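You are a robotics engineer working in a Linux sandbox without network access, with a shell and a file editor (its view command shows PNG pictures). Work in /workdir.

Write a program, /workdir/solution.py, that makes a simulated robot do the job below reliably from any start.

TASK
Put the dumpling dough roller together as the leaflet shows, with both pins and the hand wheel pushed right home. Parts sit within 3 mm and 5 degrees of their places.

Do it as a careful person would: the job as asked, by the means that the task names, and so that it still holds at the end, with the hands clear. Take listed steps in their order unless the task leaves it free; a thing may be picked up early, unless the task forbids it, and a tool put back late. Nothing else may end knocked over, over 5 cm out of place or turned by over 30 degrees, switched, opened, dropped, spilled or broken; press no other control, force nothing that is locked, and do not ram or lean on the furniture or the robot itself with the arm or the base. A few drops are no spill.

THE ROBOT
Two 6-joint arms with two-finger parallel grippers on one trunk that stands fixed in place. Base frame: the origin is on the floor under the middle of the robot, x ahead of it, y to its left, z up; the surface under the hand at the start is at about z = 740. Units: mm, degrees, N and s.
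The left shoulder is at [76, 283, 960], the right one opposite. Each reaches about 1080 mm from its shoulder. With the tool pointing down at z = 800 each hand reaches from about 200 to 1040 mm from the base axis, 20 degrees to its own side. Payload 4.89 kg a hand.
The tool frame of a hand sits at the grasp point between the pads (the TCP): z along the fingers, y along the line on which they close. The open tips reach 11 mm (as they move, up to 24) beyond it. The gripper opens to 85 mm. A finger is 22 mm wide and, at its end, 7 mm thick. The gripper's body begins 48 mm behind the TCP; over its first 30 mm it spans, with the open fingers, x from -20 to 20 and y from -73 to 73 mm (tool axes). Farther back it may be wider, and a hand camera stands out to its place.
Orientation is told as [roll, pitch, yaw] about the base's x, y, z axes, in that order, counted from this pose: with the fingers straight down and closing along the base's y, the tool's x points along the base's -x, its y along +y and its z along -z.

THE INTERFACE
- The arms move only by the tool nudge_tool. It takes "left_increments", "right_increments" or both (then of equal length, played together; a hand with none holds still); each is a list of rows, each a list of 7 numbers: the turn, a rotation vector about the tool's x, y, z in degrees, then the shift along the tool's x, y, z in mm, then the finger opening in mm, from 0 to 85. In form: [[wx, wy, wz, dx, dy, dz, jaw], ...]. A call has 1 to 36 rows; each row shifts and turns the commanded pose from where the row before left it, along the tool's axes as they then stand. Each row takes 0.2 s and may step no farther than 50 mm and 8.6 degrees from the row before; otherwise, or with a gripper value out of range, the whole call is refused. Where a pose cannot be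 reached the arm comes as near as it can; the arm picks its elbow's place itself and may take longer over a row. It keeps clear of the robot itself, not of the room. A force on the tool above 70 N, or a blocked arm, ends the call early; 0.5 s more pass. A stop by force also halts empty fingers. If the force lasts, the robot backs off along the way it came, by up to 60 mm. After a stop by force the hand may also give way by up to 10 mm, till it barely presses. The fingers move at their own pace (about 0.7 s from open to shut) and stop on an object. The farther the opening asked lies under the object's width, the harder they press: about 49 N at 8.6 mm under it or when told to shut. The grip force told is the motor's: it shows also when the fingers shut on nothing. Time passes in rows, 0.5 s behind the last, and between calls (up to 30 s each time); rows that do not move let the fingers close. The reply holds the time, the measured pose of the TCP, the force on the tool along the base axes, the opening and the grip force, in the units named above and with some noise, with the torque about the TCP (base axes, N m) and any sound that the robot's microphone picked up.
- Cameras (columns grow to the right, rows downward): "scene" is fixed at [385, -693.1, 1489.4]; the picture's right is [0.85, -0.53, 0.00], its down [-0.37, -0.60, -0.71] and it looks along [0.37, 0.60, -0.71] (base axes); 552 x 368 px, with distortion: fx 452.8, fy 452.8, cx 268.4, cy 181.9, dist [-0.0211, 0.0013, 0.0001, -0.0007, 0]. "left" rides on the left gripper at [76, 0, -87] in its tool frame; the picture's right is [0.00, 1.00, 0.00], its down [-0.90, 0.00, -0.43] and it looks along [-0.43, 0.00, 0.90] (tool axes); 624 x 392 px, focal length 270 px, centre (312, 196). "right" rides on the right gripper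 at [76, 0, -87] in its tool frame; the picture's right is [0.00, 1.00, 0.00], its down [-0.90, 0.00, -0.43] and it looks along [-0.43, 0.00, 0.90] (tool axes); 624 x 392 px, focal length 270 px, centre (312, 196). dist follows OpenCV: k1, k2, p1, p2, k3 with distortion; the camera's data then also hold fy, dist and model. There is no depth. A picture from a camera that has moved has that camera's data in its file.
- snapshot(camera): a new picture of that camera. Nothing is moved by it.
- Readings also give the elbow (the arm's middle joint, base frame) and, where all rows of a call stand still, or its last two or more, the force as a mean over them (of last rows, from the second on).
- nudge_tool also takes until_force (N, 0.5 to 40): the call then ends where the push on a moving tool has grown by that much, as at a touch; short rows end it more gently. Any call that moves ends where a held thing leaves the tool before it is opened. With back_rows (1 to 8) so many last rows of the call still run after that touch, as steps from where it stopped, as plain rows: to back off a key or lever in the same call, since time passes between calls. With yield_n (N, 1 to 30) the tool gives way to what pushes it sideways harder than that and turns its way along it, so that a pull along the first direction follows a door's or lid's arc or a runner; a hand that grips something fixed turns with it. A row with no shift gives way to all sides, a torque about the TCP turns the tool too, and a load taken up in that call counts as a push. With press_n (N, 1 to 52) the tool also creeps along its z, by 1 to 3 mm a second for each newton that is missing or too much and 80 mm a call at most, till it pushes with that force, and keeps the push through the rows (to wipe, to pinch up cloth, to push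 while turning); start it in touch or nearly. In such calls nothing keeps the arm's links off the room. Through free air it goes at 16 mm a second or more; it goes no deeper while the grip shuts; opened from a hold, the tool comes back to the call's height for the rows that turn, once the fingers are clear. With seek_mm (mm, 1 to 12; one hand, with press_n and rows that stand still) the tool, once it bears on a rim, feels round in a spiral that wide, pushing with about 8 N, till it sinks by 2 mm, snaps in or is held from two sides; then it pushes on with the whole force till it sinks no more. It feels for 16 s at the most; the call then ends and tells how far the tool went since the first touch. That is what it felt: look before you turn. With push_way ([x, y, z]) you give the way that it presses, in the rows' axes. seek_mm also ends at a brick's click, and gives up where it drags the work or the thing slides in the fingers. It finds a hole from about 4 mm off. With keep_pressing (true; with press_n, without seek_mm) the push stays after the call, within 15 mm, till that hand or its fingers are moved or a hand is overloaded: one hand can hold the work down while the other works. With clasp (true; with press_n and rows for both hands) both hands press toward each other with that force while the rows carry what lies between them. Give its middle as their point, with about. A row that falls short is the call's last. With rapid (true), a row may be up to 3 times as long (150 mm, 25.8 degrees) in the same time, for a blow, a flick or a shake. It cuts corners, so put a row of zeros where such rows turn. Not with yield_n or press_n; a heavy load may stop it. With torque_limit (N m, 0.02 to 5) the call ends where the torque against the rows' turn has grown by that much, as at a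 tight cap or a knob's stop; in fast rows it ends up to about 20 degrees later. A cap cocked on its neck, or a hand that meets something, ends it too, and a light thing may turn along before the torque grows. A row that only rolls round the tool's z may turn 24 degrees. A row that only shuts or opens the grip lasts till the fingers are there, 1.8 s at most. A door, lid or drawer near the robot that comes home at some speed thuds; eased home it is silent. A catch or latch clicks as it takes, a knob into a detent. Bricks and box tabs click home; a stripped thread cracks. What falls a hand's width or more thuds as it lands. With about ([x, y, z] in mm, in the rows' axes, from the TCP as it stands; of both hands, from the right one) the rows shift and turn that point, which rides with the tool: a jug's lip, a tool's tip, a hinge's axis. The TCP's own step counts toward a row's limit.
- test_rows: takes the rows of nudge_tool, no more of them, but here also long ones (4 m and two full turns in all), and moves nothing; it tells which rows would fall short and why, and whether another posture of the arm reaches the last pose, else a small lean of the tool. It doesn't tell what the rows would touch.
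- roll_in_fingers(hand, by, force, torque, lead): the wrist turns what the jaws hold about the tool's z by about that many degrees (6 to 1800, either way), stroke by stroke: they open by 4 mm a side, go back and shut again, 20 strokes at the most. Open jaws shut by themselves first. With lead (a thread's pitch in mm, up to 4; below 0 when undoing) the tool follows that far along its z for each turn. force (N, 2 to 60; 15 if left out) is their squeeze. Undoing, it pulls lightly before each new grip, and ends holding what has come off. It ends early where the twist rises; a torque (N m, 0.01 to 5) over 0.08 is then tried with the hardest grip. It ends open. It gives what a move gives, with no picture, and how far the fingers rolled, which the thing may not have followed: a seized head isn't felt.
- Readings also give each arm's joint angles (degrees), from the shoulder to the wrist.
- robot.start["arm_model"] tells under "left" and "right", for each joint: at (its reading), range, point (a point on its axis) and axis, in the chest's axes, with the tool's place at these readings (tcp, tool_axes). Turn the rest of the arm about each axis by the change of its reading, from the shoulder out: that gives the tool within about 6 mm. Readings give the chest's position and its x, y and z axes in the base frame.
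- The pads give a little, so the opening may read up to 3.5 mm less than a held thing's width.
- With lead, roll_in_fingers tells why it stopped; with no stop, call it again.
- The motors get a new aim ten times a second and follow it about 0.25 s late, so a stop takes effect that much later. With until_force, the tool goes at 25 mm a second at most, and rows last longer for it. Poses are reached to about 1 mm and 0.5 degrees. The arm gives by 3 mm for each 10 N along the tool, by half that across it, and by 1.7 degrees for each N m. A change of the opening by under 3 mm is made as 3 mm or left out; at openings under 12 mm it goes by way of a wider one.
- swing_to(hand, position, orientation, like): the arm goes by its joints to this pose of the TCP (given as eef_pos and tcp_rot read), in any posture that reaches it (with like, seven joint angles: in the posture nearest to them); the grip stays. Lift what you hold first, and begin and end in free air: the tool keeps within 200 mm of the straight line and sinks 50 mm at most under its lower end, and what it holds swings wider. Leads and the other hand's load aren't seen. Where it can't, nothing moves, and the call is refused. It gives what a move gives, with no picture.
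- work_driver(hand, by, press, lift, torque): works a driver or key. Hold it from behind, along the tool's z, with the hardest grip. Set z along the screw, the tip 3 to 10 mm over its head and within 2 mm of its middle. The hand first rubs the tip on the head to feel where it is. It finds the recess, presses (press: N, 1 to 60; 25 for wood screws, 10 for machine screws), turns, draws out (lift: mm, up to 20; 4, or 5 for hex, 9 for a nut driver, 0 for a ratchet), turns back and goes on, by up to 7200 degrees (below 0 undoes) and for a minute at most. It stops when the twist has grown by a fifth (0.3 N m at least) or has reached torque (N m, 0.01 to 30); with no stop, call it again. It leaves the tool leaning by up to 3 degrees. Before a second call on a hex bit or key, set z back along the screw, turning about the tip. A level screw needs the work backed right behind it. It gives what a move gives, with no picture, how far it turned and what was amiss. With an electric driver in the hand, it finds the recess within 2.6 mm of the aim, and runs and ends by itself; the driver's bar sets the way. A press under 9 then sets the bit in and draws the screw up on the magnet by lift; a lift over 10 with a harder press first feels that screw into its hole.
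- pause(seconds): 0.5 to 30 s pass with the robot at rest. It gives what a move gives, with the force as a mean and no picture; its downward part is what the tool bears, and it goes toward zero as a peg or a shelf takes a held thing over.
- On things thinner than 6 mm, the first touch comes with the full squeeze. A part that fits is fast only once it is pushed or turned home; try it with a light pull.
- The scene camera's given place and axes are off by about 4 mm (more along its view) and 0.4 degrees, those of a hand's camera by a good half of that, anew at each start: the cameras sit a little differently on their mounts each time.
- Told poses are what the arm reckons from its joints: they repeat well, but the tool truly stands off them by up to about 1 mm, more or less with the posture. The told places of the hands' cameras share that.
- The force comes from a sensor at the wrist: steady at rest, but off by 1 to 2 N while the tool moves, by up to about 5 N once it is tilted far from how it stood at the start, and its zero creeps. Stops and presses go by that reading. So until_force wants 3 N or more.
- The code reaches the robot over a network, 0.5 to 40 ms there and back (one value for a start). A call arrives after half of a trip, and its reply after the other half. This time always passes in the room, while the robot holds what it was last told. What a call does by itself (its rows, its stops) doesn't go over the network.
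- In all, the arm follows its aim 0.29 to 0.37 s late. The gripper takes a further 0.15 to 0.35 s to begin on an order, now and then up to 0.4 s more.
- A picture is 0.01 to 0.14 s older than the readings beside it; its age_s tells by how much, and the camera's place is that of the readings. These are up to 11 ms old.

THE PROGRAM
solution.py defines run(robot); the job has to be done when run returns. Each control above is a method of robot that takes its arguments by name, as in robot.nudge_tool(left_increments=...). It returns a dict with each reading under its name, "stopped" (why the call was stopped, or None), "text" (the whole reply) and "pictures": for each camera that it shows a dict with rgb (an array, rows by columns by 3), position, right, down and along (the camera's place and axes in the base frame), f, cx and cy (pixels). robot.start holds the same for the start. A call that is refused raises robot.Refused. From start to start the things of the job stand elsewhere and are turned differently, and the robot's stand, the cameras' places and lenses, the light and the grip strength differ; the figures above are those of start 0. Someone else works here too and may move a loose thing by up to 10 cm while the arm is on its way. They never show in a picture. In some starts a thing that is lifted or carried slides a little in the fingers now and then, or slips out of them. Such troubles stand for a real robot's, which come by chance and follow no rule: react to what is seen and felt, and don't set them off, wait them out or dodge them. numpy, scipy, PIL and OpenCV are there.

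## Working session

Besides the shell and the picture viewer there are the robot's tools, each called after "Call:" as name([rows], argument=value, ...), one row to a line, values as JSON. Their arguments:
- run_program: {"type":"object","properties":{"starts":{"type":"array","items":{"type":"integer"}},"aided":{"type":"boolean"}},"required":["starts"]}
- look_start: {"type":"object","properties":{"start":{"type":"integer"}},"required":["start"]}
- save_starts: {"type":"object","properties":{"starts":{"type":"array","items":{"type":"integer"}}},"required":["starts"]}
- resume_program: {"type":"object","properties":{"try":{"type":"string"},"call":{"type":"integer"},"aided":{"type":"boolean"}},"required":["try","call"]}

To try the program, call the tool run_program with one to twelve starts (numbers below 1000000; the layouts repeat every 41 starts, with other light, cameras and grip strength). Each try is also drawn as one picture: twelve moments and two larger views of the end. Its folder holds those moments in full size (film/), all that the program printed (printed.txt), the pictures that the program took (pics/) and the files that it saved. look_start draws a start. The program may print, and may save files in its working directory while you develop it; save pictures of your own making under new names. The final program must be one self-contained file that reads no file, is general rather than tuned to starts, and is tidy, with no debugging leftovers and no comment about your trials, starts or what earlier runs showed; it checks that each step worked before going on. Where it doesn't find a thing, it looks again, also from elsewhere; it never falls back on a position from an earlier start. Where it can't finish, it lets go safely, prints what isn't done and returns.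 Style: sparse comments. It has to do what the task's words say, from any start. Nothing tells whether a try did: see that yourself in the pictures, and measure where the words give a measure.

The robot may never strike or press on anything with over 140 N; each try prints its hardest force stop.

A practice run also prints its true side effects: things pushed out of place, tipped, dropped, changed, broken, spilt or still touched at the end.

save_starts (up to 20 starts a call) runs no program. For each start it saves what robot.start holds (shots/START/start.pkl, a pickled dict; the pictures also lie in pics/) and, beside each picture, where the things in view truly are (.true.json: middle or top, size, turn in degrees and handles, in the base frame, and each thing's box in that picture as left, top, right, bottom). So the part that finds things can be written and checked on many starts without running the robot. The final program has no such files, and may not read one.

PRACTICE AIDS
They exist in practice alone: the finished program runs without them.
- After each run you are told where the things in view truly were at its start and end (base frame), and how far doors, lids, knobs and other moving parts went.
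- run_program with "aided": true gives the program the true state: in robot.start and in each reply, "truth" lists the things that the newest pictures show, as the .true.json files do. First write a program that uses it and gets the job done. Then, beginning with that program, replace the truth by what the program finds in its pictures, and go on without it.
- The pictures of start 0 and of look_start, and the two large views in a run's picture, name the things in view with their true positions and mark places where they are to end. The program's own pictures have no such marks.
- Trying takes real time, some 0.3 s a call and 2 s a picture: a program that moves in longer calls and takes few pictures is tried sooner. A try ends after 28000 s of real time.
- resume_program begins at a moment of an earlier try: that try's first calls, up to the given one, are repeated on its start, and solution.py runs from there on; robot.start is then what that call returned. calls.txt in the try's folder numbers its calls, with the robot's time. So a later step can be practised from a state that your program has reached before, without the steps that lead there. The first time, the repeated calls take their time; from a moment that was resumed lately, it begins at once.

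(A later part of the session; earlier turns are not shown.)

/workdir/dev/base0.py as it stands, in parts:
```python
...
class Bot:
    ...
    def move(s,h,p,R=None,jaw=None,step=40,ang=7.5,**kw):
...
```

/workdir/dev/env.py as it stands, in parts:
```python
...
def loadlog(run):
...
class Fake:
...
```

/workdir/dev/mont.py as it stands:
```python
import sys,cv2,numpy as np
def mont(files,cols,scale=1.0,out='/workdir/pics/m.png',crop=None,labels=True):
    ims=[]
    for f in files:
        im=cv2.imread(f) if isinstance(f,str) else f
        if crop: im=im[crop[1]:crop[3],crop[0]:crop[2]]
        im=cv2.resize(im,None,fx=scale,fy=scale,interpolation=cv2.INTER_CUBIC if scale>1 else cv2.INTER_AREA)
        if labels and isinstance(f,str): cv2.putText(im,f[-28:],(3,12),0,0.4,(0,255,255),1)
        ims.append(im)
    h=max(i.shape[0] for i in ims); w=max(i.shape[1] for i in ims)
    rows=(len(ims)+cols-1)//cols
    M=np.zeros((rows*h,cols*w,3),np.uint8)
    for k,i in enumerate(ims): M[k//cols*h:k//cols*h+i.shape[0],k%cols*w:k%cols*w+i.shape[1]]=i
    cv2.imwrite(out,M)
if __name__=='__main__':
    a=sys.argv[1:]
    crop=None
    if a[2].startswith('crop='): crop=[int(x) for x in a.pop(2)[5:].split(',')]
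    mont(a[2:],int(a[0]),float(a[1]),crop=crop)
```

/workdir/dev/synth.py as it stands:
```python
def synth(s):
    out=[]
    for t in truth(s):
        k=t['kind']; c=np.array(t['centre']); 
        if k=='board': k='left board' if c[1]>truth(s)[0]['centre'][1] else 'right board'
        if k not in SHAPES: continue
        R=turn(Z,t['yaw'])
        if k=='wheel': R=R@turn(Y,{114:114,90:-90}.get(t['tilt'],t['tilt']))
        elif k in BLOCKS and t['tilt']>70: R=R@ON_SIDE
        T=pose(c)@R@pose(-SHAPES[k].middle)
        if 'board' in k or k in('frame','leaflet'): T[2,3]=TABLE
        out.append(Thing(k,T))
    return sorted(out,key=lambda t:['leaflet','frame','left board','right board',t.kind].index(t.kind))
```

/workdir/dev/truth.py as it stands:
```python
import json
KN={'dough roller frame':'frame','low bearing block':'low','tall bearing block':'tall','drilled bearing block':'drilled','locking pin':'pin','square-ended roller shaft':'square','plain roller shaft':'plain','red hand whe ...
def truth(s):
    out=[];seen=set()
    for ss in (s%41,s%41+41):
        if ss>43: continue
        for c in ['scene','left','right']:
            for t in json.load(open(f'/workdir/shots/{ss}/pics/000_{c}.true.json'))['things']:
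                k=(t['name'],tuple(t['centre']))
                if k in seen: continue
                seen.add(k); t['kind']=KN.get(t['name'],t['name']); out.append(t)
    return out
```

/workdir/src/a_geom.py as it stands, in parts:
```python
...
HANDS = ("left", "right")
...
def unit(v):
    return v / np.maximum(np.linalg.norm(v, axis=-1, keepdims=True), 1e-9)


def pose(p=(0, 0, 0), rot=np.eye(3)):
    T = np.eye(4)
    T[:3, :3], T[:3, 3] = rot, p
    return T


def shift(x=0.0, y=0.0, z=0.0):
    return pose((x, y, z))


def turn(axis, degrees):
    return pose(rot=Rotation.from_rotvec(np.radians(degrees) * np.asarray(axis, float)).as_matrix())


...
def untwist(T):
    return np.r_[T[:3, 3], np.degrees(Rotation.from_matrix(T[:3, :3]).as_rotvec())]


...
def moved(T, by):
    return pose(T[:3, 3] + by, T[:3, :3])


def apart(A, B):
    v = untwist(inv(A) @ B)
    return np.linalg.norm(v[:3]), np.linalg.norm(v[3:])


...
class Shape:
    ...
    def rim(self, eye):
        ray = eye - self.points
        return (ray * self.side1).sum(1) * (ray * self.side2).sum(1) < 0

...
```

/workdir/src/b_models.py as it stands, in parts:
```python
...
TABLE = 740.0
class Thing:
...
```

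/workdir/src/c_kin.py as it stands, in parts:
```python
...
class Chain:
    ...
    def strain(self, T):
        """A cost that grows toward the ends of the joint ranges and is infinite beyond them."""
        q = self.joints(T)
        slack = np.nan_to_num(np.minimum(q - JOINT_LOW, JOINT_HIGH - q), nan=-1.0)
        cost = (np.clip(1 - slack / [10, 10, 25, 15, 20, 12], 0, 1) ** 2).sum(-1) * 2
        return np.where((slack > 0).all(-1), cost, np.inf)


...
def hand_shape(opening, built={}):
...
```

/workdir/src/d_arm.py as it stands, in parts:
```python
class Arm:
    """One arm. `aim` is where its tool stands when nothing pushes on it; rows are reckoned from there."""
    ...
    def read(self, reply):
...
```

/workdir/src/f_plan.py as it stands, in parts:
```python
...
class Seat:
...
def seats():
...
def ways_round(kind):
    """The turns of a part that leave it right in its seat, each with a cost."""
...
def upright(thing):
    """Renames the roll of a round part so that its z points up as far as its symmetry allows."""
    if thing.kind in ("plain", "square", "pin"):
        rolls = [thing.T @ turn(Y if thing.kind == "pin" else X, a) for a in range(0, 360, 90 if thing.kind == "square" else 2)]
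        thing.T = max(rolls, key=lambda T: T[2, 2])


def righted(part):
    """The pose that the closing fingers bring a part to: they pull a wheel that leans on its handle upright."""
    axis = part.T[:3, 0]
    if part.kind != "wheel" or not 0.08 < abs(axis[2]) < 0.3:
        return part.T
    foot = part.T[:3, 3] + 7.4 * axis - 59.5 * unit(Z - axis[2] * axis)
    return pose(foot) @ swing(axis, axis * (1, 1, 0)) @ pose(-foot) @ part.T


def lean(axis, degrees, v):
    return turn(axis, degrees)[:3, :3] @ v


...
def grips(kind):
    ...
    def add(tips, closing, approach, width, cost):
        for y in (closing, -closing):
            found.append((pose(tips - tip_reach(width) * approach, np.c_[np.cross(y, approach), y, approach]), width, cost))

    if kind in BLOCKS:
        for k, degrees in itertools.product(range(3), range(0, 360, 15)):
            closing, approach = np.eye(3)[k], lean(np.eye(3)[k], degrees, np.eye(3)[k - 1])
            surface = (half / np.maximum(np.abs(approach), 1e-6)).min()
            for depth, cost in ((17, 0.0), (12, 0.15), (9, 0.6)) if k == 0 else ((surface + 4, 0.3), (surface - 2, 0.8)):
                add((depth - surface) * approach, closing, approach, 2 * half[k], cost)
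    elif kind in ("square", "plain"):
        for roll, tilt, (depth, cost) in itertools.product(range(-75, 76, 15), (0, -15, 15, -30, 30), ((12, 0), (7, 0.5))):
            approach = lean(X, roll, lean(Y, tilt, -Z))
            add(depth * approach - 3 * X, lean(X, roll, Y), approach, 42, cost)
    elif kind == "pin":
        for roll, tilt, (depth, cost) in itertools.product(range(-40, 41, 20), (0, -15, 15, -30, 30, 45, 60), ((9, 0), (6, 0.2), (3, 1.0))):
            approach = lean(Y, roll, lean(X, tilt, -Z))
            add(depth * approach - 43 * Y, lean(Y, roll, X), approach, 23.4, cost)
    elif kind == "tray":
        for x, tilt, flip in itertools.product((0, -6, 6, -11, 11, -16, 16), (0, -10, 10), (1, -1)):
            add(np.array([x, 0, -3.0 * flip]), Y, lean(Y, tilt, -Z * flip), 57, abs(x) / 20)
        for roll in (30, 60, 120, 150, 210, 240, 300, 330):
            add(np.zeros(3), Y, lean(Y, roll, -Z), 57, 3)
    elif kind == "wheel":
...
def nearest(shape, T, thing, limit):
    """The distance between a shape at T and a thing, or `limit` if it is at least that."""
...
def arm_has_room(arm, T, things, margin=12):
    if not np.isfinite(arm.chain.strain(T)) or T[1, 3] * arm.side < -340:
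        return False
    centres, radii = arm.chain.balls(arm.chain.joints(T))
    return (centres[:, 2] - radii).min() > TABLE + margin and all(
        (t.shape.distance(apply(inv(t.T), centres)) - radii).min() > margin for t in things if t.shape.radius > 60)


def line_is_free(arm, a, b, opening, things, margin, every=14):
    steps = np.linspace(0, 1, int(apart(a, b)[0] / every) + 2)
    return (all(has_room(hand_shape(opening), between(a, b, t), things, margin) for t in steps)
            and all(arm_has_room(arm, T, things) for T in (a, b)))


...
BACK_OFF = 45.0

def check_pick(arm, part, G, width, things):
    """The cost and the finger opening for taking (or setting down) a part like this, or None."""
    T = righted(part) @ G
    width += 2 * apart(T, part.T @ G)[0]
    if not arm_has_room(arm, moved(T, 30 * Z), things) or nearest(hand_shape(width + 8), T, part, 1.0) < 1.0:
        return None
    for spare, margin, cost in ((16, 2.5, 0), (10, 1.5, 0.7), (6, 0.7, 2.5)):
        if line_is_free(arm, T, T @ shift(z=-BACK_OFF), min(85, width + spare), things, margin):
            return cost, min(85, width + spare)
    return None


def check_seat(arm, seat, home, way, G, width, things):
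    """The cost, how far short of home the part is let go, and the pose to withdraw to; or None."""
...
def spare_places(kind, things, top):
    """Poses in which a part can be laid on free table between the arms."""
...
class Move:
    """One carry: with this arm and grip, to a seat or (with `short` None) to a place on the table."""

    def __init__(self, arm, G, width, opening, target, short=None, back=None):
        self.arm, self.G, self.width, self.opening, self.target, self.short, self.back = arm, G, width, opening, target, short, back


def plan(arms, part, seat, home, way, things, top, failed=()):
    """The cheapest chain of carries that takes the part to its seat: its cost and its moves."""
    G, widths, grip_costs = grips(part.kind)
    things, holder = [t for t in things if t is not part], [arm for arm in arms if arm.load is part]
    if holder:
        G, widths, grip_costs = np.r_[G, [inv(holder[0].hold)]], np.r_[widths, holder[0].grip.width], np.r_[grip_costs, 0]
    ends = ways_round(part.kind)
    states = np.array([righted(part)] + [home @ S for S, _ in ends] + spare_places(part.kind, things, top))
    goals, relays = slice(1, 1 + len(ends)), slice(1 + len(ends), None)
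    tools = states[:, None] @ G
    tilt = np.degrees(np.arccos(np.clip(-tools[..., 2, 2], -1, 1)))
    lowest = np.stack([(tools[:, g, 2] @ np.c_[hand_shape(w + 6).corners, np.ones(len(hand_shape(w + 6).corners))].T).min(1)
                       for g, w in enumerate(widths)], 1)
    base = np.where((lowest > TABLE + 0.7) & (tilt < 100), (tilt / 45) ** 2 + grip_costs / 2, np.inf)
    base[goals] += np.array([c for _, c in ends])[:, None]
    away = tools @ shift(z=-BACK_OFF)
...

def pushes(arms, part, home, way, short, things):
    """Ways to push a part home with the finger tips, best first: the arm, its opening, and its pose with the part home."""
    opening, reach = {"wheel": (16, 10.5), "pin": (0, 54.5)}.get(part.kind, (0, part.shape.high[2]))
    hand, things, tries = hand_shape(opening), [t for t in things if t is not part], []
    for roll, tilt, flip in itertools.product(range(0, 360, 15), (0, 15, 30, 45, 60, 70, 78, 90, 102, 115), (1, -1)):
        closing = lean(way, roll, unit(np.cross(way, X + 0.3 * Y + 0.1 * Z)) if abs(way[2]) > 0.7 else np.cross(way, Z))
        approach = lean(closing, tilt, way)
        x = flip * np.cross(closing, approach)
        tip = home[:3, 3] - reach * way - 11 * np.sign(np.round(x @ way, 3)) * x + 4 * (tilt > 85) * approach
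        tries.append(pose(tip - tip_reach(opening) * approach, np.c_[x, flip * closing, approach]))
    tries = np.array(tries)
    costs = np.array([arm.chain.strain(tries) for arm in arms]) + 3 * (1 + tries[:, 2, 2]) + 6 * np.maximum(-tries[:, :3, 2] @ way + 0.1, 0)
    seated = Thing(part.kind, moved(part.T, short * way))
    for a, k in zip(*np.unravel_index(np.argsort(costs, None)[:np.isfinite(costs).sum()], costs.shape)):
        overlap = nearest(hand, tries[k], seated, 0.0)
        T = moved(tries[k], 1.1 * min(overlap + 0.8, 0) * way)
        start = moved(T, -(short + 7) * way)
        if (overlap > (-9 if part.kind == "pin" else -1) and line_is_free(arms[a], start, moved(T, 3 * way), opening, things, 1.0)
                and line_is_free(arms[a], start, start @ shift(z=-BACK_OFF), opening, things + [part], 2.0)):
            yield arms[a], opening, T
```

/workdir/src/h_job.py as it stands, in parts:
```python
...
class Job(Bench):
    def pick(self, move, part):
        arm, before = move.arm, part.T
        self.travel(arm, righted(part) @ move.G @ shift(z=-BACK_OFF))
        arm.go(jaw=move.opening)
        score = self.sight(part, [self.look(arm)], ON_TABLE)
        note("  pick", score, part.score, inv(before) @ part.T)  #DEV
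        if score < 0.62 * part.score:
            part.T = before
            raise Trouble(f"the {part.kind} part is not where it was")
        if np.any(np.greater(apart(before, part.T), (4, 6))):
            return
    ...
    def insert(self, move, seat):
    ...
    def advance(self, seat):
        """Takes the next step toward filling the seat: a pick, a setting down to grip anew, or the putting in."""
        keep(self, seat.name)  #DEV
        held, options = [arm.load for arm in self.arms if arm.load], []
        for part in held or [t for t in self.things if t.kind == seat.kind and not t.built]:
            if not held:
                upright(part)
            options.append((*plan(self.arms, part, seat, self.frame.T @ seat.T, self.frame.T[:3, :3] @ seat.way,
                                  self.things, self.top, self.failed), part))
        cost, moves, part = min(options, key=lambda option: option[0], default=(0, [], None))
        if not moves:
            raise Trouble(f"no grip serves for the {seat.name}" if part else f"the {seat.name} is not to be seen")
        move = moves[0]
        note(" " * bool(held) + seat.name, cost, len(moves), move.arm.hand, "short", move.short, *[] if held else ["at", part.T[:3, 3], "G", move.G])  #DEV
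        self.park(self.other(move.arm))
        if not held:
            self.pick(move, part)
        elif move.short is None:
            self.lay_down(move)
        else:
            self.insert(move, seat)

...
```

```bash
cd /workdir; python3 - <<'E'
s=open('src/f_plan.py').read()
a=s.index('def righted('); b=s.index('def lean(')
s=s[:a]+'''def pulls(part):
    """Small turns, in its own axes, that the closing fingers can give a part: a leaning wheel is raised on its rim."""
    up = part.T[2, :3]
    slope = np.degrees(np.arcsin(min(1, abs(up[0]))))
    if part.kind != "wheel" or not 5 < slope < 80:
        return [np.eye(4)]
    foot = (7.4 if up[0] < 0 else -4.5) * X - 59.5 * unit(up * (0, 1, 1))
    hinge = unit(np.cross(X, up)) * np.sign(-up[0])
    return [pose(foot) @ turn(hinge, a) @ pose(-foot) for a in (0, 8, 12, 17) if a < slope + 2]


'''+s[b:]
s=s.replace('''def check_pick(arm, part, G, width, things):''','''def check_pick(arm, part, T, width, things):''')
s=s.replace('''    T = righted(part) @ G
    width += 2 * apart(T, part.T @ G)[0]
    if not arm_has_room(arm, moved(T, 30 * Z), things) or nearest(hand_shape(width + 8), T, part, 1.0) < 1.0:
        return None
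''','''    if not arm_has_room(arm, moved(T, 30 * Z), things) or not line_is_free(arm, T, T @ shift(z=-30), width + 8, [part], 0.5):
        return None
''')
s=s.replace('''"""The cost and the finger opening for taking (or setting down) a part like this, or None."""''','''"""The cost and the finger opening for taking (or setting down) a part with the tool at T, or None."""''')
s=s.replace('''    """One carry: with this arm and grip, to a seat or (with `short` None) to a place on the table."""

    def __init__(self, arm, G, width, opening, target, short=None, back=None):
        self.arm, self.G, self.width, self.opening, self.target, self.short, self.back = arm, G, width, opening, target, short, back
''','''    """One carry: with this arm and grip, to a seat or (with `short` None) to a place on the table."""

    def __init__(self, arm, G, width, opening, pull, target, short=None, back=None):
        self.arm, self.G, self.width, self.opening, self.pull = arm, G, width, opening, pull
        self.target, self.short, self.back = target, short, back
''')
a=s.index('    ends = ways_round(part.kind)\n'); b=s.index('\n\ndef pushes(')
s=s[:a]+'''    turns, ends = pulls(part), ways_round(part.kind)
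    states = np.array([part.T @ S for S in turns] + [home @ S for S, _ in ends] + spare_places(part.kind, things, top))
    starts, goals, relays = slice(len(turns)), slice(len(turns), len(turns) + len(ends)), slice(len(turns) + len(ends), None)
    tools = states[:, None] @ G
    tilt = np.degrees(np.arccos(np.clip(-tools[..., 2, 2], -1, 1)))
    lowest = np.stack([(tools[:, g, 2, :3] @ hand_shape(w + 6).corners.T).min(1) for g, w in enumerate(widths)], 1) + tools[..., 2, 3]
    base = np.where((lowest > TABLE + 0.7) & (tilt < 100), (tilt / 45) ** 2 + grip_costs / 2, np.inf)
    base[starts] += np.arange(len(turns))[:, None]
    base[goals] += np.array([c for _, c in ends])[:, None]
    away = tools @ shift(z=-BACK_OFF)
    away[goals] = tools[goals] - pose(seat.travel * way) + np.eye(4)
    costs = np.array([base + np.maximum(arm.chain.strain(tools), arm.chain.strain(away)) for arm in arms])
    for arm, T in failed:
        costs[arms.index(arm), starts] += 3 * (np.abs(tools[starts] - T)[..., :3, :] / (0.3, 0.3, 0.3, 8) < 1).all((2, 3))
    checked = {}
    if holder:
        cell = arms.index(holder[0]), 0, len(G) - 1
        costs[:, starts], costs[1 - cell[0], :, -1] = np.inf, np.inf
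        costs[cell], checked[cell] = 0, (0, None)
    while len(checked) < 2500:
        onward, values = [costs[:, goals].min(1)], []
        for _ in range(2 if len(states) > relays.start else 0):
            values.append((costs[:, relays] + onward[-1][:, None]).min((0, 2)) + 5)
            onward.append((costs[:, relays] + values[-1][:, None]).min(1))
        totals = costs[:, starts].min(1) + np.array(onward)
        hops, a, g = np.unravel_index(totals.argmin(), totals.shape)
        if not np.isfinite(totals.min()):
            break
        chain = [(a, costs[a, starts, g].argmin(), g)]
        for level in range(hops - 1, -1, -1):
            s = relays.start + (costs[a, relays, g] + values[level]).argmin()
            chain.append((a, s, g))
            a, g = np.unravel_index((costs[:, s] + onward[level]).argmin(), (len(arms), len(G)))
            chain.append((a, s, g))
        chain.append((a, goals.start + costs[a, goals, g].argmin(), g))
        fresh = [cell for cell in chain[-1:] + chain[:-1] if cell not in checked]
        if not fresh:
            (a, s, g), end = chain[:2]
            note("  chain", *[f"{arms[a].hand[0]}{tilt[s, g]:.0f}" for a, s, g in chain])  #DEV
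            return totals.min(), Move(arms[a], G[g], widths[g], checked[a, s, g][1], turns[s], states[end[1]], *(() if hops else checked[end][1:]))
        a, s, g = cell = fresh[0]
        if s < starts.stop:
            checked[cell] = check_pick(arms[a], part, tools[s, g], widths[g] + 2 * apart(tools[s, g], tools[0, g])[0], things)
        elif s < goals.stop:
            checked[cell] = check_seat(arms[a], seat, states[s], way, G[g], widths[g], things)
        else:
            checked[cell] = check_pick(arms[a], Thing(part.kind, states[s]), tools[s, g], widths[g], things)
        costs[cell] += checked[cell][0] if checked[cell] else np.inf
    return np.inf, None
'''+s[b:]
s=s.replace('''"""The cheapest chain of carries that takes the part to its seat: its cost and its moves."""''','''"""The cheapest chain of carries that takes the part to its seat: its cost and its first move."""''')
s=s.replace('''        for roll, tilt, (depth, cost) in itertools.product(range(-75, 76, 15), (0, -15, 15, -30, 30), ((12, 0), (7, 0.5))):
            approach = lean(X, roll, lean(Y, tilt, -Z))
            add(depth * approach - 3 * X, lean(X, roll, Y), approach, 42, cost)
''','''        for roll, tilt, x in itertools.product(range(-60, 61, 15), (0, -15, 15, -30, 30), (0, -12, 12, -22, 24)):
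            approach = lean(X, roll, lean(Y, tilt, -Z))
            add(11 * approach + (x - 3) * X, lean(X, roll, Y), approach, 42, (x / 14) ** 2)
''')
s=s.replace("(0, -15, 15, -30, 30, 45, 60), ((9, 0)","range(-60, 61, 15), ((9, 0)")
open('src/f_plan.py','w').write(s)
s=open('src/h_job.py').read()
s=s.replace("righted(part) @ move.G","part.T @ move.pull @ move.G")
s=s.replace('''        cost, moves, part = min(options, key=lambda option: option[0], default=(0, [], None))
        if not moves:''','''        cost, move, part = min(options, key=lambda option: option[0], default=(0, None, None))
        if not move:''').replace("        move = moves[0]\n","").replace("cost, len(moves), move.arm.hand,","cost, move.arm.hand,")
open('src/h_job.py','w').write(s)
E
cat > dev/plans.py <<'E'
exec(open('/workdir/dev/env.py').read()); exec(open('/workdir/dev/synth.py').read())
last=['']
def note(*a): last[0]=' '.join(a[1:])
arms=[Arm(Fake(loadlog('012_start0')[0][2]),h) for h in HANDS]
def plans(s,T,top):
    F=[t for t in T if t.kind=='frame'][0]; out=[]
    for seat in seats():
        t0=time.time(); opts=[]
        for p in T:
            if p.kind==seat.kind and not p.built:
                upright(p); last[0]=''; opts.append((*plan(arms,p,seat,F.T@seat.T,F.T[:3,:3]@seat.way,T,top),p,last[0]))
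        c,m,p,d=min(opts,key=lambda o:o[0]); dt=time.time()-t0
        if c>3 or dt>8: out.append(f"{seat.kind} {c:.1f} {d}"+(f" s{m.short}" if m and m.short else '')+(f" pull{apart(m.pull,np.eye(4))[1]:.0f}" if m and seat.kind=='wheel' else '')+(f" ({dt:.0f}s)" if dt>5 else ''))
        p.T=F.T@seat.T; p.built=True
    print(s,untwist(F.T)[[0,1,5]].round(),'; '.join(out),flush=True)
if __name__=='__main__':
  for s in map(int,sys.argv[1:]):
    th,m,er,top=pickle.load(open(f'/workdir/dev/world{s}.pkl','rb')); plans(s,[Thing(*t) for t in th],top)
E
(python3 dev/plans.py 0 1 2 13 > /tmp/p1.txt &  python3 dev/plans.py 9 12 21 35 > /tmp/p2.txt; wait); cat /tmp/p1.txt /tmp/p2.txt; python3 - <<'E'
import sys; sys.path.insert(0,'/workdir/dev')
from truth import truth
for s in range(41):
    print(s,[(t['kind'][:3],t['tilt']) for t in truth(s) if t['kind'] in('low','drilled','tall','tray','yellow','green') and t['tilt']>30],end='; ')
E
```

```text
0 [ 744.   51. -112.] wheel 8.6 r59 r30 s14 pull12
1 [676.  51.   9.] tall 7.3 l46 l45 l0 l0; wheel 9.9 r55 r60 s4 pull17
2 [812.  31.  91.] wheel 3.8 r16 r15 s14 pull8
13 [897. -83. 116.] low 5.3 r30 r30 s25; low 4.0 l15 l15 s25; square 5.3 l11 l0 r15 r15; plain inf ; pin 3.7 r45 r48 s12 (9s); pin 6.0 r48 r48 s12 (7s); yellow inf 
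9 [791.  73. -61.] low 15.1 l2 l0 r45 r45 l30 l60; wheel 6.9 r49 r48 pull0
12 [ 687.  -73. -170.] low 13.1 l38 l60 r30 r60
21 [807. -32.  33.] low 12.6 l31 l60 l30 l60; drilled 13.7 l15 l15 l45 l45 l15 l15; wheel 22.5 r1 r11 l79 l24 l73 l45 pull0
35 [ 855. -174.  -95.] low 3.6 r2 r0 s16; low 8.4 l0 l0 r0 r0; tall 9.3 l45 l45 r45 r45; plain inf 
0 []; 1 [('tal', 90)]; 2 []; 3 []; 4 []; 5 []; 6 [('tal', 90)]; 7 []; 8 []; 9 []; 10 []; 11 []; 12 []; 13 []; 14 [('tal', 90)]; 15 []; 16 []; 17 []; 18 [('tal', 90)]; 19 []; 20 []; 21 [('dri', 90)]; 22 []; 23 []; 24 []; 25 []; 26 []; 27 []; 28 []; 29 []; 30 []; 31 []; 32 []; 33 []; 34 []; 35 [('tal', 90)]; 36 []; 37 [('tal', 90)]; 38 []; 39 []; 40 [('tal', 90)]; 
```

```bash
cd /workdir && ls -la . src dev runs | head -100 && wc -l src/*.py
```

```text
.:
total 120
drwxr-xr-x  8 agent agent  4096 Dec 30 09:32 .
drwxr-xr-x 22 root  root   4096 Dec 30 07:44 ..
drwxr-xr-x  2 agent agent  4096 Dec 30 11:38 dev
drwxr-xr-x  2 agent agent  4096 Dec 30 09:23 pics
drwxr-xr-x 22 agent agent  4096 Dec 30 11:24 runs
drwxr-xr-x 46 agent agent  4096 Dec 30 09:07 shots
-rw-r--r--  1 agent agent 85807 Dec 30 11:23 solution.py
drwxr-xr-x  2 agent agent  4096 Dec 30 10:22 src
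drwxr-xr-x  3 agent agent  4096 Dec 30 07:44 start0

dev:
total 28156
drwxr-xr-x 2 agent agent     4096 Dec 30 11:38 .
drwxr-xr-x 8 agent agent     4096 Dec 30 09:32 ..
-rw-r--r-- 1 agent agent 28662285 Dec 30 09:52 b22s.pkl
-rw-r--r-- 1 agent agent     3217 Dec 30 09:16 base0.py
-rw-r--r-- 1 agent agent      134 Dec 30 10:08 both.sh
-rw-r--r-- 1 agent agent      526 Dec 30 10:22 build.py
-rw-r--r-- 1 agent agent     6374 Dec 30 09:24 bundle.py
-rw-r--r-- 1 agent agent     4655 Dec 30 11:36 env.py
-rw-r--r-- 1 agent agent     1055 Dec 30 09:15 grip.py
-rw-r--r-- 1 agent agent     1688 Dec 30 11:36 hook.py
-rw-r--r-- 1 agent agent     1162 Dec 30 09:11 leaf.py
-rw-r--r-- 1 agent agent     1328 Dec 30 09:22 meas.py
-rw-r--r-- 1 agent agent      920 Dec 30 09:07 mont.py
-rw-r--r-- 1 agent agent      745 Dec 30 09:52 ov.py
-rw-r--r-- 1 agent agent     1068 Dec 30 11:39 plans.py
-rw-r--r-- 1 agent agent     1352 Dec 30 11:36 resume.py
-rw-r--r-- 1 agent agent     1298 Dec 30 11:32 seats.py
-rw-r--r-- 1 agent agent     4568 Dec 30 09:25 shapefit.py
-rw-r--r-- 1 agent agent     1876 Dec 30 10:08 surv.py
-rw-r--r-- 1 agent agent      625 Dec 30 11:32 synth.py
-rw-r--r-- 1 agent agent      657 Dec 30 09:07 tab.py
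-rw-r--r-- 1 agent agent      767 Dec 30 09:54 truth.py
-rw-r--r-- 1 agent agent     2431 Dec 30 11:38 why.py
-rw-r--r-- 1 agent agent     6331 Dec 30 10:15 world0.pkl
-rw-r--r-- 1 agent agent     6315 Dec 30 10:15 world1.pkl
-rw-r--r-- 1 agent agent     6315 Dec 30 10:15 world12.pkl
-rw-r--r-- 1 agent agent     6347 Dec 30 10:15 world13.pkl
-rw-r--r-- 1 agent agent     6331 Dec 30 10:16 world2.pkl
-rw-r--r-- 1 agent agent     6366 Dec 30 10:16 world21.pkl
-rw-r--r-- 1 agent agent     6331 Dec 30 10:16 world35.pkl
-rw-r--r-- 1 agent agent     6347 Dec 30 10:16 world9.pkl

runs:
total 88
drwxr-xr-x 22 agent agent 4096 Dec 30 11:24 .
drwxr-xr-x  8 agent agent 4096 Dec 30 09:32 ..
drwxr-xr-x  3 agent agent 4096 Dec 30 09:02 002_start1
drwxr-xr-x  4 agent agent 4096 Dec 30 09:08 005_start36
drwxr-xr-x  4 agent agent 4096 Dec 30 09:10 006_start36
drwxr-xr-x  4 agent agent 4096 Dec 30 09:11 007_start36
drwxr-xr-x  4 agent agent 4096 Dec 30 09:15 008_start36
drwxr-xr-x  4 agent agent 4096 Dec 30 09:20 009_start22
drwxr-xr-x  4 agent agent 4096 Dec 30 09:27 010_start22
drwxr-xr-x  4 agent agent 4096 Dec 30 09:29 011_start22
drwxr-xr-x  4 agent agent 4096 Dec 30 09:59 012_start0
drwxr-xr-x  4 agent agent 4096 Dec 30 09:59 012_start1
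drwxr-xr-x  4 agent agent 4096 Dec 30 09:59 012_start12
drwxr-xr-x  4 agent agent 4096 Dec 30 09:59 012_start13
drwxr-xr-x  4 agent agent 4096 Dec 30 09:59 012_start2
drwxr-xr-x  4 agent agent 4096 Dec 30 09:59 012_start21
drwxr-xr-x  4 agent agent 4096 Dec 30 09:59 012_start35
drwxr-xr-x  4 agent agent 4096 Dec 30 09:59 012_start9
drwxr-xr-x  4 agent agent 4096 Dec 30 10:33 013_start36
drwxr-xr-x  4 agent agent 4096 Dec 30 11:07 014_start36
drwxr-xr-x  4 agent agent 4096 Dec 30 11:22 015_start36
drwxr-xr-x  4 agent agent 4096 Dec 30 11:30 016_start36

src:
total 104
drwxr-xr-x 2 agent agent  4096 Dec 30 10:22 .
drwxr-xr-x 8 agent agent  4096 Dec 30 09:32 ..
-rw-r--r-- 1 agent agent  6336 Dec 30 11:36 a_geom.py
-rw-r--r-- 1 agent agent  4735 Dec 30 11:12 b_models.py
-rw-r--r-- 1 agent agent  4984 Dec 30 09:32 c_kin.py
-rw-r--r-- 1 agent agent  4048 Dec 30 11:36 d_arm.py
-rw-r--r-- 1 agent agent 25048 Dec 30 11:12 e_see.py
-rw-r--r-- 1 agent agent 18446 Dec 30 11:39 f_plan.py
-rw-r--r-- 1 agent agent  8177 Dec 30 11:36 g_bench.py
-rw-r--r-- 1 agent agent 11563 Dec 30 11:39 h_job.py
  178 src/a_geom.py
   98 src/b_models.py
   90 src/c_kin.py
   77 src/d_arm.py
  436 src/e_see.py
  325 src/f_plan.py
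  167 src/g_bench.py
  235 src/h_job.py
 1606 total
```

```bash
cd /workdir && cat src/a_geom.py src/b_models.py src/c_kin.py
```

```text
"""Assembles the dumpling dough roller with two arms and their hand cameras."""
import functools
import itertools
from collections import Counter

import cv2
import numpy as np
from scipy import ndimage
from scipy.spatial import ConvexHull
from scipy.spatial.transform import Rotation

X, Y, Z = np.eye(3)
HANDS = ("left", "right")


# ---------------------------------------------------------------- poses

def unit(v):
    return v / np.maximum(np.linalg.norm(v, axis=-1, keepdims=True), 1e-9)


def pose(p=(0, 0, 0), rot=np.eye(3)):
    T = np.eye(4)
    T[:3, :3], T[:3, 3] = rot, p
    return T


def shift(x=0.0, y=0.0, z=0.0):
    return pose((x, y, z))


def turn(axis, degrees):
    return pose(rot=Rotation.from_rotvec(np.radians(degrees) * np.asarray(axis, float)).as_matrix())


def twist(v):
    """Pose from a shift (mm) and a rotation vector (degrees)."""
    return pose(v[:3], Rotation.from_rotvec(np.radians(v[3:])).as_matrix())


def untwist(T):
    return np.r_[T[:3, 3], np.degrees(Rotation.from_matrix(T[:3, :3]).as_rotvec())]


def inv(T):
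    return pose(-T[:3, :3].T @ T[:3, 3], T[:3, :3].T)


def apply(T, pts):
    return np.asarray(pts, float) @ T[:3, :3].T + T[:3, 3]


def moved(T, by):
    return pose(T[:3, 3] + by, T[:3, :3])


def apart(A, B):
    v = untwist(inv(A) @ B)
    return np.linalg.norm(v[:3]), np.linalg.norm(v[3:])


def between(A, B, t):
    v = untwist(inv(A) @ B)
    return A @ twist(v * t)


def heading(v):
    return np.degrees(np.arctan2(v[1], v[0]))


def angle(a, b):
    return np.degrees(np.arccos(np.clip(unit(a) @ unit(b), -1, 1)))


def swing(a, b):
    """The least rotation that takes direction a to direction b."""
    return turn(unit(np.cross(a, b)), angle(a, b))


# ---------------------------------------------------------------- shapes

def box(xs, ys, zs):
    return np.array(list(itertools.product(xs, ys, zs)), float)


def ring(axis, at, radius, centre=(0, 0), sides=24):
    t = (np.arange(sides) + 0.5) * 2 * np.pi / sides
    flat = np.c_[centre[0] + radius * np.cos(t), centre[1] + radius * np.sin(t)]
    return np.insert(flat, axis, at, axis=1)


def lathe(axis, profile, centre=(0, 0), sides=24):
    return np.vstack([ring(axis, at, r, centre, sides) for at, r in profile])


def prism(axis, ends, outline):
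    return np.vstack([np.insert(np.array(outline, float), axis, at, axis=1) for at in ends])


def loop(pts):
    return np.vstack([pts, pts[:1]])


def oblong(axis, at, us, vs):
    return loop(prism(axis, [at], [(us[0], vs[0]), (us[1], vs[0]), (us[1], vs[1]), (us[0], vs[1])]))


def along_line(a, b, spacing):
    n = max(1, int(round(np.linalg.norm(b - a) / spacing)))
    return a + (np.arange(n)[:, None] + 0.5) / n * (b - a)


class Shape:
    """A union of convex solids, with points along its edges and along drawn lines."""

    def __init__(self, solids, lines=(), spacing=3.0):
        self.solids, planes, rows = [], [], []
        for pts in solids:
            hull = ConvexHull(pts)
            self.solids.append(pts[hull.vertices])
            planes.append(hull.equations[np.unique(hull.equations.round(4) + 0.0, axis=0, return_index=True)[1]])
            normals = hull.equations[:, :3]
            for i, k in np.ndindex(hull.neighbors.shape):
                j = hull.neighbors[i, k]
                if i < j and normals[i] @ normals[j] < 0.9999:
                    a, b = pts[np.delete(hull.simplices[i], k)]
                    rows += [np.r_[p, unit(b - a), normals[i], normals[j]] for p in along_line(a, b, spacing)]
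        self.planes = np.vstack(planes)
        self.first = np.cumsum([0] + [len(p) for p in planes[:-1]])
        self.corners = np.vstack(self.solids)
        self.low, self.high = self.corners.min(0), self.corners.max(0)
        self.middle = (self.low + self.high) / 2
        self.radius = np.linalg.norm(self.corners - self.middle, axis=1).max()
        rows = np.array(rows)
        self.skin = np.vstack([rows[:, :3], self.corners])
        p, t, n1, n2 = np.split(rows, 4, axis=1)
        sharp = (n1 * n2).sum(1) < 0.75
        # an edge of one solid is an edge of the union unless a neighbour continues it flush or buries it
        filled = sum(self.distance(p + 0.1 * (np.cos(a) * n1 + np.sin(a) * np.cross(t, n1))) < 0
                     for a in (np.arange(12) + 0.5) * np.pi / 6)
        keep = np.where(sharp, (filled != 6) & (filled < 12), filled <= 6)
        drawn = np.array([np.r_[q, unit(b - a), np.zeros(6)] for line in lines
                          for a, b in zip(line, line[1:]) for q in along_line(a, b, spacing)]).reshape(-1, 12)
        self.points, self.tangents, self.side1, self.side2 = np.split(np.vstack([rows[keep], drawn]), 4, axis=1)
        self.sharp = np.r_[sharp[keep], np.ones(len(drawn), bool)]

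    def distance(self, pts):
        """A lower bound of each point's distance; negative inside."""
        return np.maximum.reduceat(pts @ self.planes[:, :3].T + self.planes[:, 3], self.first, axis=1).min(1)

    def hides(self, eye, pts, margin=-0.15):
        start = self.planes[:, :3] @ eye + self.planes[:, 3] - margin
        rate = (pts - eye) @ self.planes[:, :3].T
        rate[np.abs(rate) < 1e-9] = 1e-9
        t = -start / rate
        enter = np.maximum.reduceat(np.where(rate < 0, t, 0), self.first, axis=1)
        leave = np.minimum.reduceat(np.where(rate > 0, t, 1), self.first, axis=1)
        return (np.maximum(enter, 0) < np.minimum(leave, 1)).any(1)

    def rim(self, eye):
        ray = eye - self.points
        return (ray * self.side1).sum(1) * (ray * self.side2).sum(1) < 0

    def inside(self):
        pts = np.random.default_rng(0).uniform(self.low, self.high, (4000, 3))
        return pts[self.distance(pts) < 0][:70]

    def sparse(self):
        return np.vstack([self.inside[:30], self.skin[::len(self.skin) // 250 + 1]])

    def beside(self, T):
        """Points just outside the footprint of the shape when it stands at T."""
        corners, back = apply(T, self.corners), inv(T)
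        pts = np.random.default_rng(0).uniform(corners.min(0) - (14, 14, 0), corners.max(0) + (14, 14, 0), (3000, 3))
        pts = pts[self.distance(apply(back, pts)) < 14]
        return pts[~self.hides(apply(back, 1e5 * Z), apply(back, pts - 300 * Z), 4.0)][:70]


# ---------------------------------------------------------------- the parts, each turned as it is built in
# Frame axes: x toward the hand wheel, y away from the label, z up.

def frame_shape():
    solids = [box((-70, 70), (-75, 75), (0, 8))]
    solids += [box((-70, 70), (s * 30.5, s * 75), (8, 11)) for s in (-1, 1)]
    lines = [oblong(2, 11.0, (-45, 45), (-72, -42.3))]
    for sx in (-1, 1):
        solids.append(box((sx * 43.2, sx * 70), (-30.5, 30.5), (8, 11)))
        solids.append(box((sx * 47.3, sx * 65), (-37.9, 37.9), (11, 50)))
        solids.append(box((sx * 47.3, sx * 65), (-16.75, 16.75), (50, 55.7)))
        for sy in (-1, 1):
            solids.append(box((sx * 51, sx * 65), (sy * 16.75, sy * 37.9), (50, 146.7)))
            solids.append(box((sx * 47.3, sx * 51), (sy * 16.75, sy * 27.2), (50, 146.7)))
            solids.append(box((sx * 47.3, sx * 51), (sy * 33, sy * 37.9), (50, 146.7)))
            lines += [loop(ring(1, sy * y, 4.8, (sx * 56.2, 134.8), 10)) for y in (16.75, 37.9)]
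    return Shape(solids, lines)


def block_shape(height, seats, hole=None):
    """Seats: -1 for a half-round seat below, 1 for one on top."""
    h = height / 2
    solids = [box((-12.4, 12.4), (s * 7.5, s * 15.9), (-h, h)) for s in (-1, 1)]
    solids += [box((sx * 9.9, sx * 12.4), (sy * 15.9, sy * 20.8), (-h, h)) for sx in (-1, 1) for sy in (-1, 1)]
    arc = np.radians([0, 36, 72, 108, 144, 180])
    for a, b in zip(arc, arc[1:]):
        solids.append(prism(0, (-12.4, 12.4), [(7.5 * np.cos(t), s * (h - 7.5 * np.sin(t) * (s in seats)))
                                               for t in (a, b) for s in (-1, 1)]))
    lines = [loop(ring(1, y, 4.9, (0, hole), 10)) for y in (-15.9, 15.9) if hole is not None]
    return Shape(solids, lines, spacing=2.0)


def roller_shape(square):
    solids = [lathe(0, [(-41.6, 21), (41.6, 21)], sides=32), lathe(0, [(-82, 20.5), (-72, 20.5)]),
              lathe(0, [(-72, 7), (-41.6, 7)], sides=16), lathe(0, [(41.6, 7), (74.5 if square else 70, 7)], sides=16)]
    if square:
        solids.append(np.vstack([box((74.5, 97.5), (-5, 5), (-5, 5)), box([100], (-3.5, 3.5), (-3.5, 3.5))]))
    return Shape(solids)


def pin_shape():
    shape = Shape([lathe(1, [(-54.5, 11.7), (-28.5, 11.7)]), lathe(1, [(-28.5, 4), (47, 4), (54.5, 2)], sides=16)], spacing=2.0)
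    shape.inside = box([0], np.arange(-25, 52, 2), [0])
    return shape


def tray_shape():
    def outline(z, inset):
        x, y = 42.5 - inset, 29 - inset
        return [(x, y, z), (-x, y, z), (-x, -y, z), (x, -y, z)]

    rims = np.array([outline(-12, 1.2), outline(11, 0), outline(11, 2.5), outline(-12, 3.7)])
    walls = [rims[:, [k, k - 1]].reshape(-1, 3) for k in range(4)]
    return Shape(walls + [np.array(outline(-12, 3.7) + outline(-10, 3.6))])


def plate_shape(window):
    lo, hi = window
    return Shape([box((-50, 50), (-2, 2), (-59, lo)), box((-50, 50), (-2, 2), (hi, 59))]
                 + [box((s * 41, s * 50), (-2, 2), (lo, hi)) for s in (-1, 1)])


def wheel_shape():
    handle = lathe(0, [(7.4, 5.8), (42, 8.8), (48.5, 8), (51.5, 5)], (0, -43), 16)
    hole = [oblong(0, x, (-5.5, 5.5), (-5.5, 5.5)) for x in (-10.5, 10.5)]
    return Shape([lathe(0, [(-4.5, 59.5), (7.4, 59.5)], sides=48), lathe(0, [(-10.5, 15), (10.5, 15)]), handle], hole)


def board_shape(holders=()):
    return Shape([box((-125, 125), (-155, 155), (0, 7))]
                 + [box((x - dx, x + dx), (y - dy, y + dy), (7, top)) for x, y, dx, dy, top in holders], spacing=6.0)


def leaflet_shape():
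    return Shape([prism(0, (-210, 210), [(-96, 0), (50, 268), (94, 0)])], spacing=8.0)


ROLLER_HOLDERS = [(x, y, 4, 13, 37) for x in (-63, 45.5) for y in (35, 115)]
OTHER_HOLDERS = ([(x, y, 9, 3, 27) for x in (40, 98) for y in (-113, -63.5)] + [(x, -137, 5, 5, 15) for x in (40, 98)]
                 + [(x, y, 6, 7.5, 27) for x in (-100, -30) for y in (0, 90)] + [(55, y, 13, 6, 47) for y in (52, 118)])
SHAPES = {"frame": frame_shape(), "tray": tray_shape(), "low": block_shape(16, [1]),
          "tall": block_shape(44, [-1, 1]), "drilled": block_shape(30, [-1], 3.8),
          "square": roller_shape(True), "plain": roller_shape(False), "pin": pin_shape(),
          "yellow": plate_shape((-20.5, -9.7)), "green": plate_shape((-29.5, -0.8)), "wheel": wheel_shape(),
          "leaflet": leaflet_shape(),
          "board": board_shape(), "left board": board_shape(ROLLER_HOLDERS), "right board": board_shape(OTHER_HOLDERS)}
TABLE = 740.0


class Thing:
    def __init__(self, kind, T, shape=None):
        self.kind, self.T, self.shape, self.score, self.built = kind, T, shape or SHAPES[kind], 0.0, False

    @property
    def middle(self):
        return apply(self.T, self.shape.middle)


# ---------------------------------------------------------------- arms and hands

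UPPER_ARM, FOREARM, WRIST_SIDE, WRIST_STEP, WRIST_TO_TCP = 425.0, 392.2, 134.0, 100.0, 242.0
JOINT_LOW = np.array([-100.0, -45, 8, 20, 22, -168])
JOINT_HIGH = np.array([100.0, 105, 155, 215, 158, 168])
DOWN = pose(rot=np.diag([-1.0, 1, -1]))
CAMERA = pose((76, 0, -87), Rotation.from_matrix([[0, -0.9026, -0.4305], [1, 0, 0], [0, -0.4305, 0.9026]]).as_matrix())


class Chain:
    """Closed-form kinematics of one arm, elbow up. Joint angles are in degrees."""

    def __init__(self, base):
        self.base, self.side = np.array(base, float), np.sign(base[1])

    def joints(self, T):
        """Joint angles for a pose or a stack of poses; NaN out of reach."""
        x, z = T[..., :3, 0], T[..., :3, 2]
        w = T[..., :3, 3] - WRIST_TO_TCP * z - self.base
        with np.errstate(invalid="ignore"):
            yaw = np.arctan2(w[..., 1], w[..., 0]) + np.arcsin(self.side * WRIST_SIDE / np.hypot(w[..., 0], w[..., 1]))
            out = np.stack([np.cos(yaw), np.sin(yaw), 0 * yaw], -1)
            across = np.cross(Z, out)
            step = unit(np.cross(z, across))
            w = w - WRIST_STEP * step
            r, h = (w * out).sum(-1), w[..., 2]
            elbow = np.arccos((r * r + h * h - UPPER_ARM ** 2 - FOREARM ** 2) / (2 * UPPER_ARM * FOREARM))
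            lift = np.arctan2(r, h) - np.arctan2(FOREARM * np.sin(elbow), UPPER_ARM + FOREARM * np.cos(elbow))
            pitch = lift + elbow + np.arctan2(step[..., 2], (step * out).sum(-1))
            swivel = np.arccos(-self.side * (z * across).sum(-1))
        roll = self.side * np.arctan2((np.cross(step, x) * z).sum(-1), -(step * x).sum(-1))
        return np.degrees(np.stack([-self.side * yaw, lift, elbow, pitch, swivel, roll], -1))

    def links(self, q):
        """The elbow, the two wrist points and the tool pose."""
        yaw, lift, elbow, pitch, swivel, roll = np.radians(q)
        out = np.array([np.cos(yaw), -self.side * np.sin(yaw), 0])
        across = np.cross(Z, out)
        a = self.base + UPPER_ARM * (np.sin(lift) * out + np.cos(lift) * Z)
        b = a + FOREARM * (np.sin(lift + elbow) * out + np.cos(lift + elbow) * Z)
        step = np.cos(pitch - lift - elbow) * out + np.sin(pitch - lift - elbow) * Z
        c = b - self.side * WRIST_SIDE * across
        z = np.sin(swivel) * np.cross(across, step) - self.side * np.cos(swivel) * across
        x = -np.cos(roll) * step + self.side * np.sin(roll) * np.cross(z, step)
        return a, b, c, pose(c + WRIST_STEP * step + WRIST_TO_TCP * z, np.c_[x, np.cross(z, x), z])

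    def tool(self, q):
        return self.links(q)[3]

    def balls(self, q):
        """Centres and radii of balls that cover the forearm and the wrist."""
        a, b, c, T = self.links(q)
        wrist = apply(T, (0, 0, -WRIST_TO_TCP))
        centres = np.vstack([np.linspace(a, b, 8), np.linspace(b + 0.25 * (b - c), c, 4),
                             np.linspace(c + 0.3 * (c - wrist), wrist, 4), apply(T, [(0, 0, -200), (0, 0, -270)])])
        return centres, np.r_[np.full(8, 55.0), np.full(10, 50.0)]

    def strain(self, T):
        """A cost that grows toward the ends of the joint ranges and is infinite beyond them."""
        q = self.joints(T)
        slack = np.nan_to_num(np.minimum(q - JOINT_LOW, JOINT_HIGH - q), nan=-1.0)
        cost = (np.clip(1 - slack / [10, 10, 25, 15, 20, 12], 0, 1) ** 2).sum(-1) * 2
        return np.where((slack > 0).all(-1), cost, np.inf)


def tip_reach(opening):
    """How far the finger tips stand beyond the TCP."""
    return np.sqrt(56.0 ** 2 - (opening / 2 - 7) ** 2) - 32.2


def hand_shape(opening, built={}):
    opening = int(round(np.clip(opening, 0, 85)))
    if opening not in built:
        y, tip = opening / 2, tip_reach(opening)
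        corner = np.interp(opening, (0, 25, 58, 85), (61, 66, 69, 71)), np.interp(opening, (0, 25, 85), (-60, -66, -86))
        solids = [prism(0, (-16, 16), [(s * a, b) for s in (-1, 1) for a, b in ((19, -48), (43, -78), (38, -100))]),
                  lathe(2, [(-99, 38), (-200, 38)], sides=12), box((-55, -29), (-16, 16), (-121, -84)),
                  apply(CAMERA, box((-13, 13), (-14, 14), (-26, -1))),
                  prism(1, (-5, 5), [(36, -116), (36, -127), (72, -111), (68, -102)])]
        for s in (-1, 1):
            solids.append(box((-11, 11), (s * y, s * (y + 7.3)), (tip - 37.5, tip)))
            solids.append(box((-8, 8), (s * (y + 7.3), s * (y + 14)), (tip - 42, tip - 6.5)))
            joints = [(y + 5.7, tip - 46), (13.2, -78)]
            solids.append(np.vstack([ring(0, x, 6.2, (s * a, b), 8) for x in (-19.5, 19.5) for a, b in joints]))
            outer = [(y + 6, tip - 41), (y + 30, tip - 43), (y + 33, tip - 50), corner, (corner[0] - 3, corner[1] - 9), (38, -90)]
            solids.append(prism(0, (-14, 14), [(s * a, b) for a, b in outer]))
        built[opening] = Shape(solids, spacing=6.0)
    return built[opening]
```

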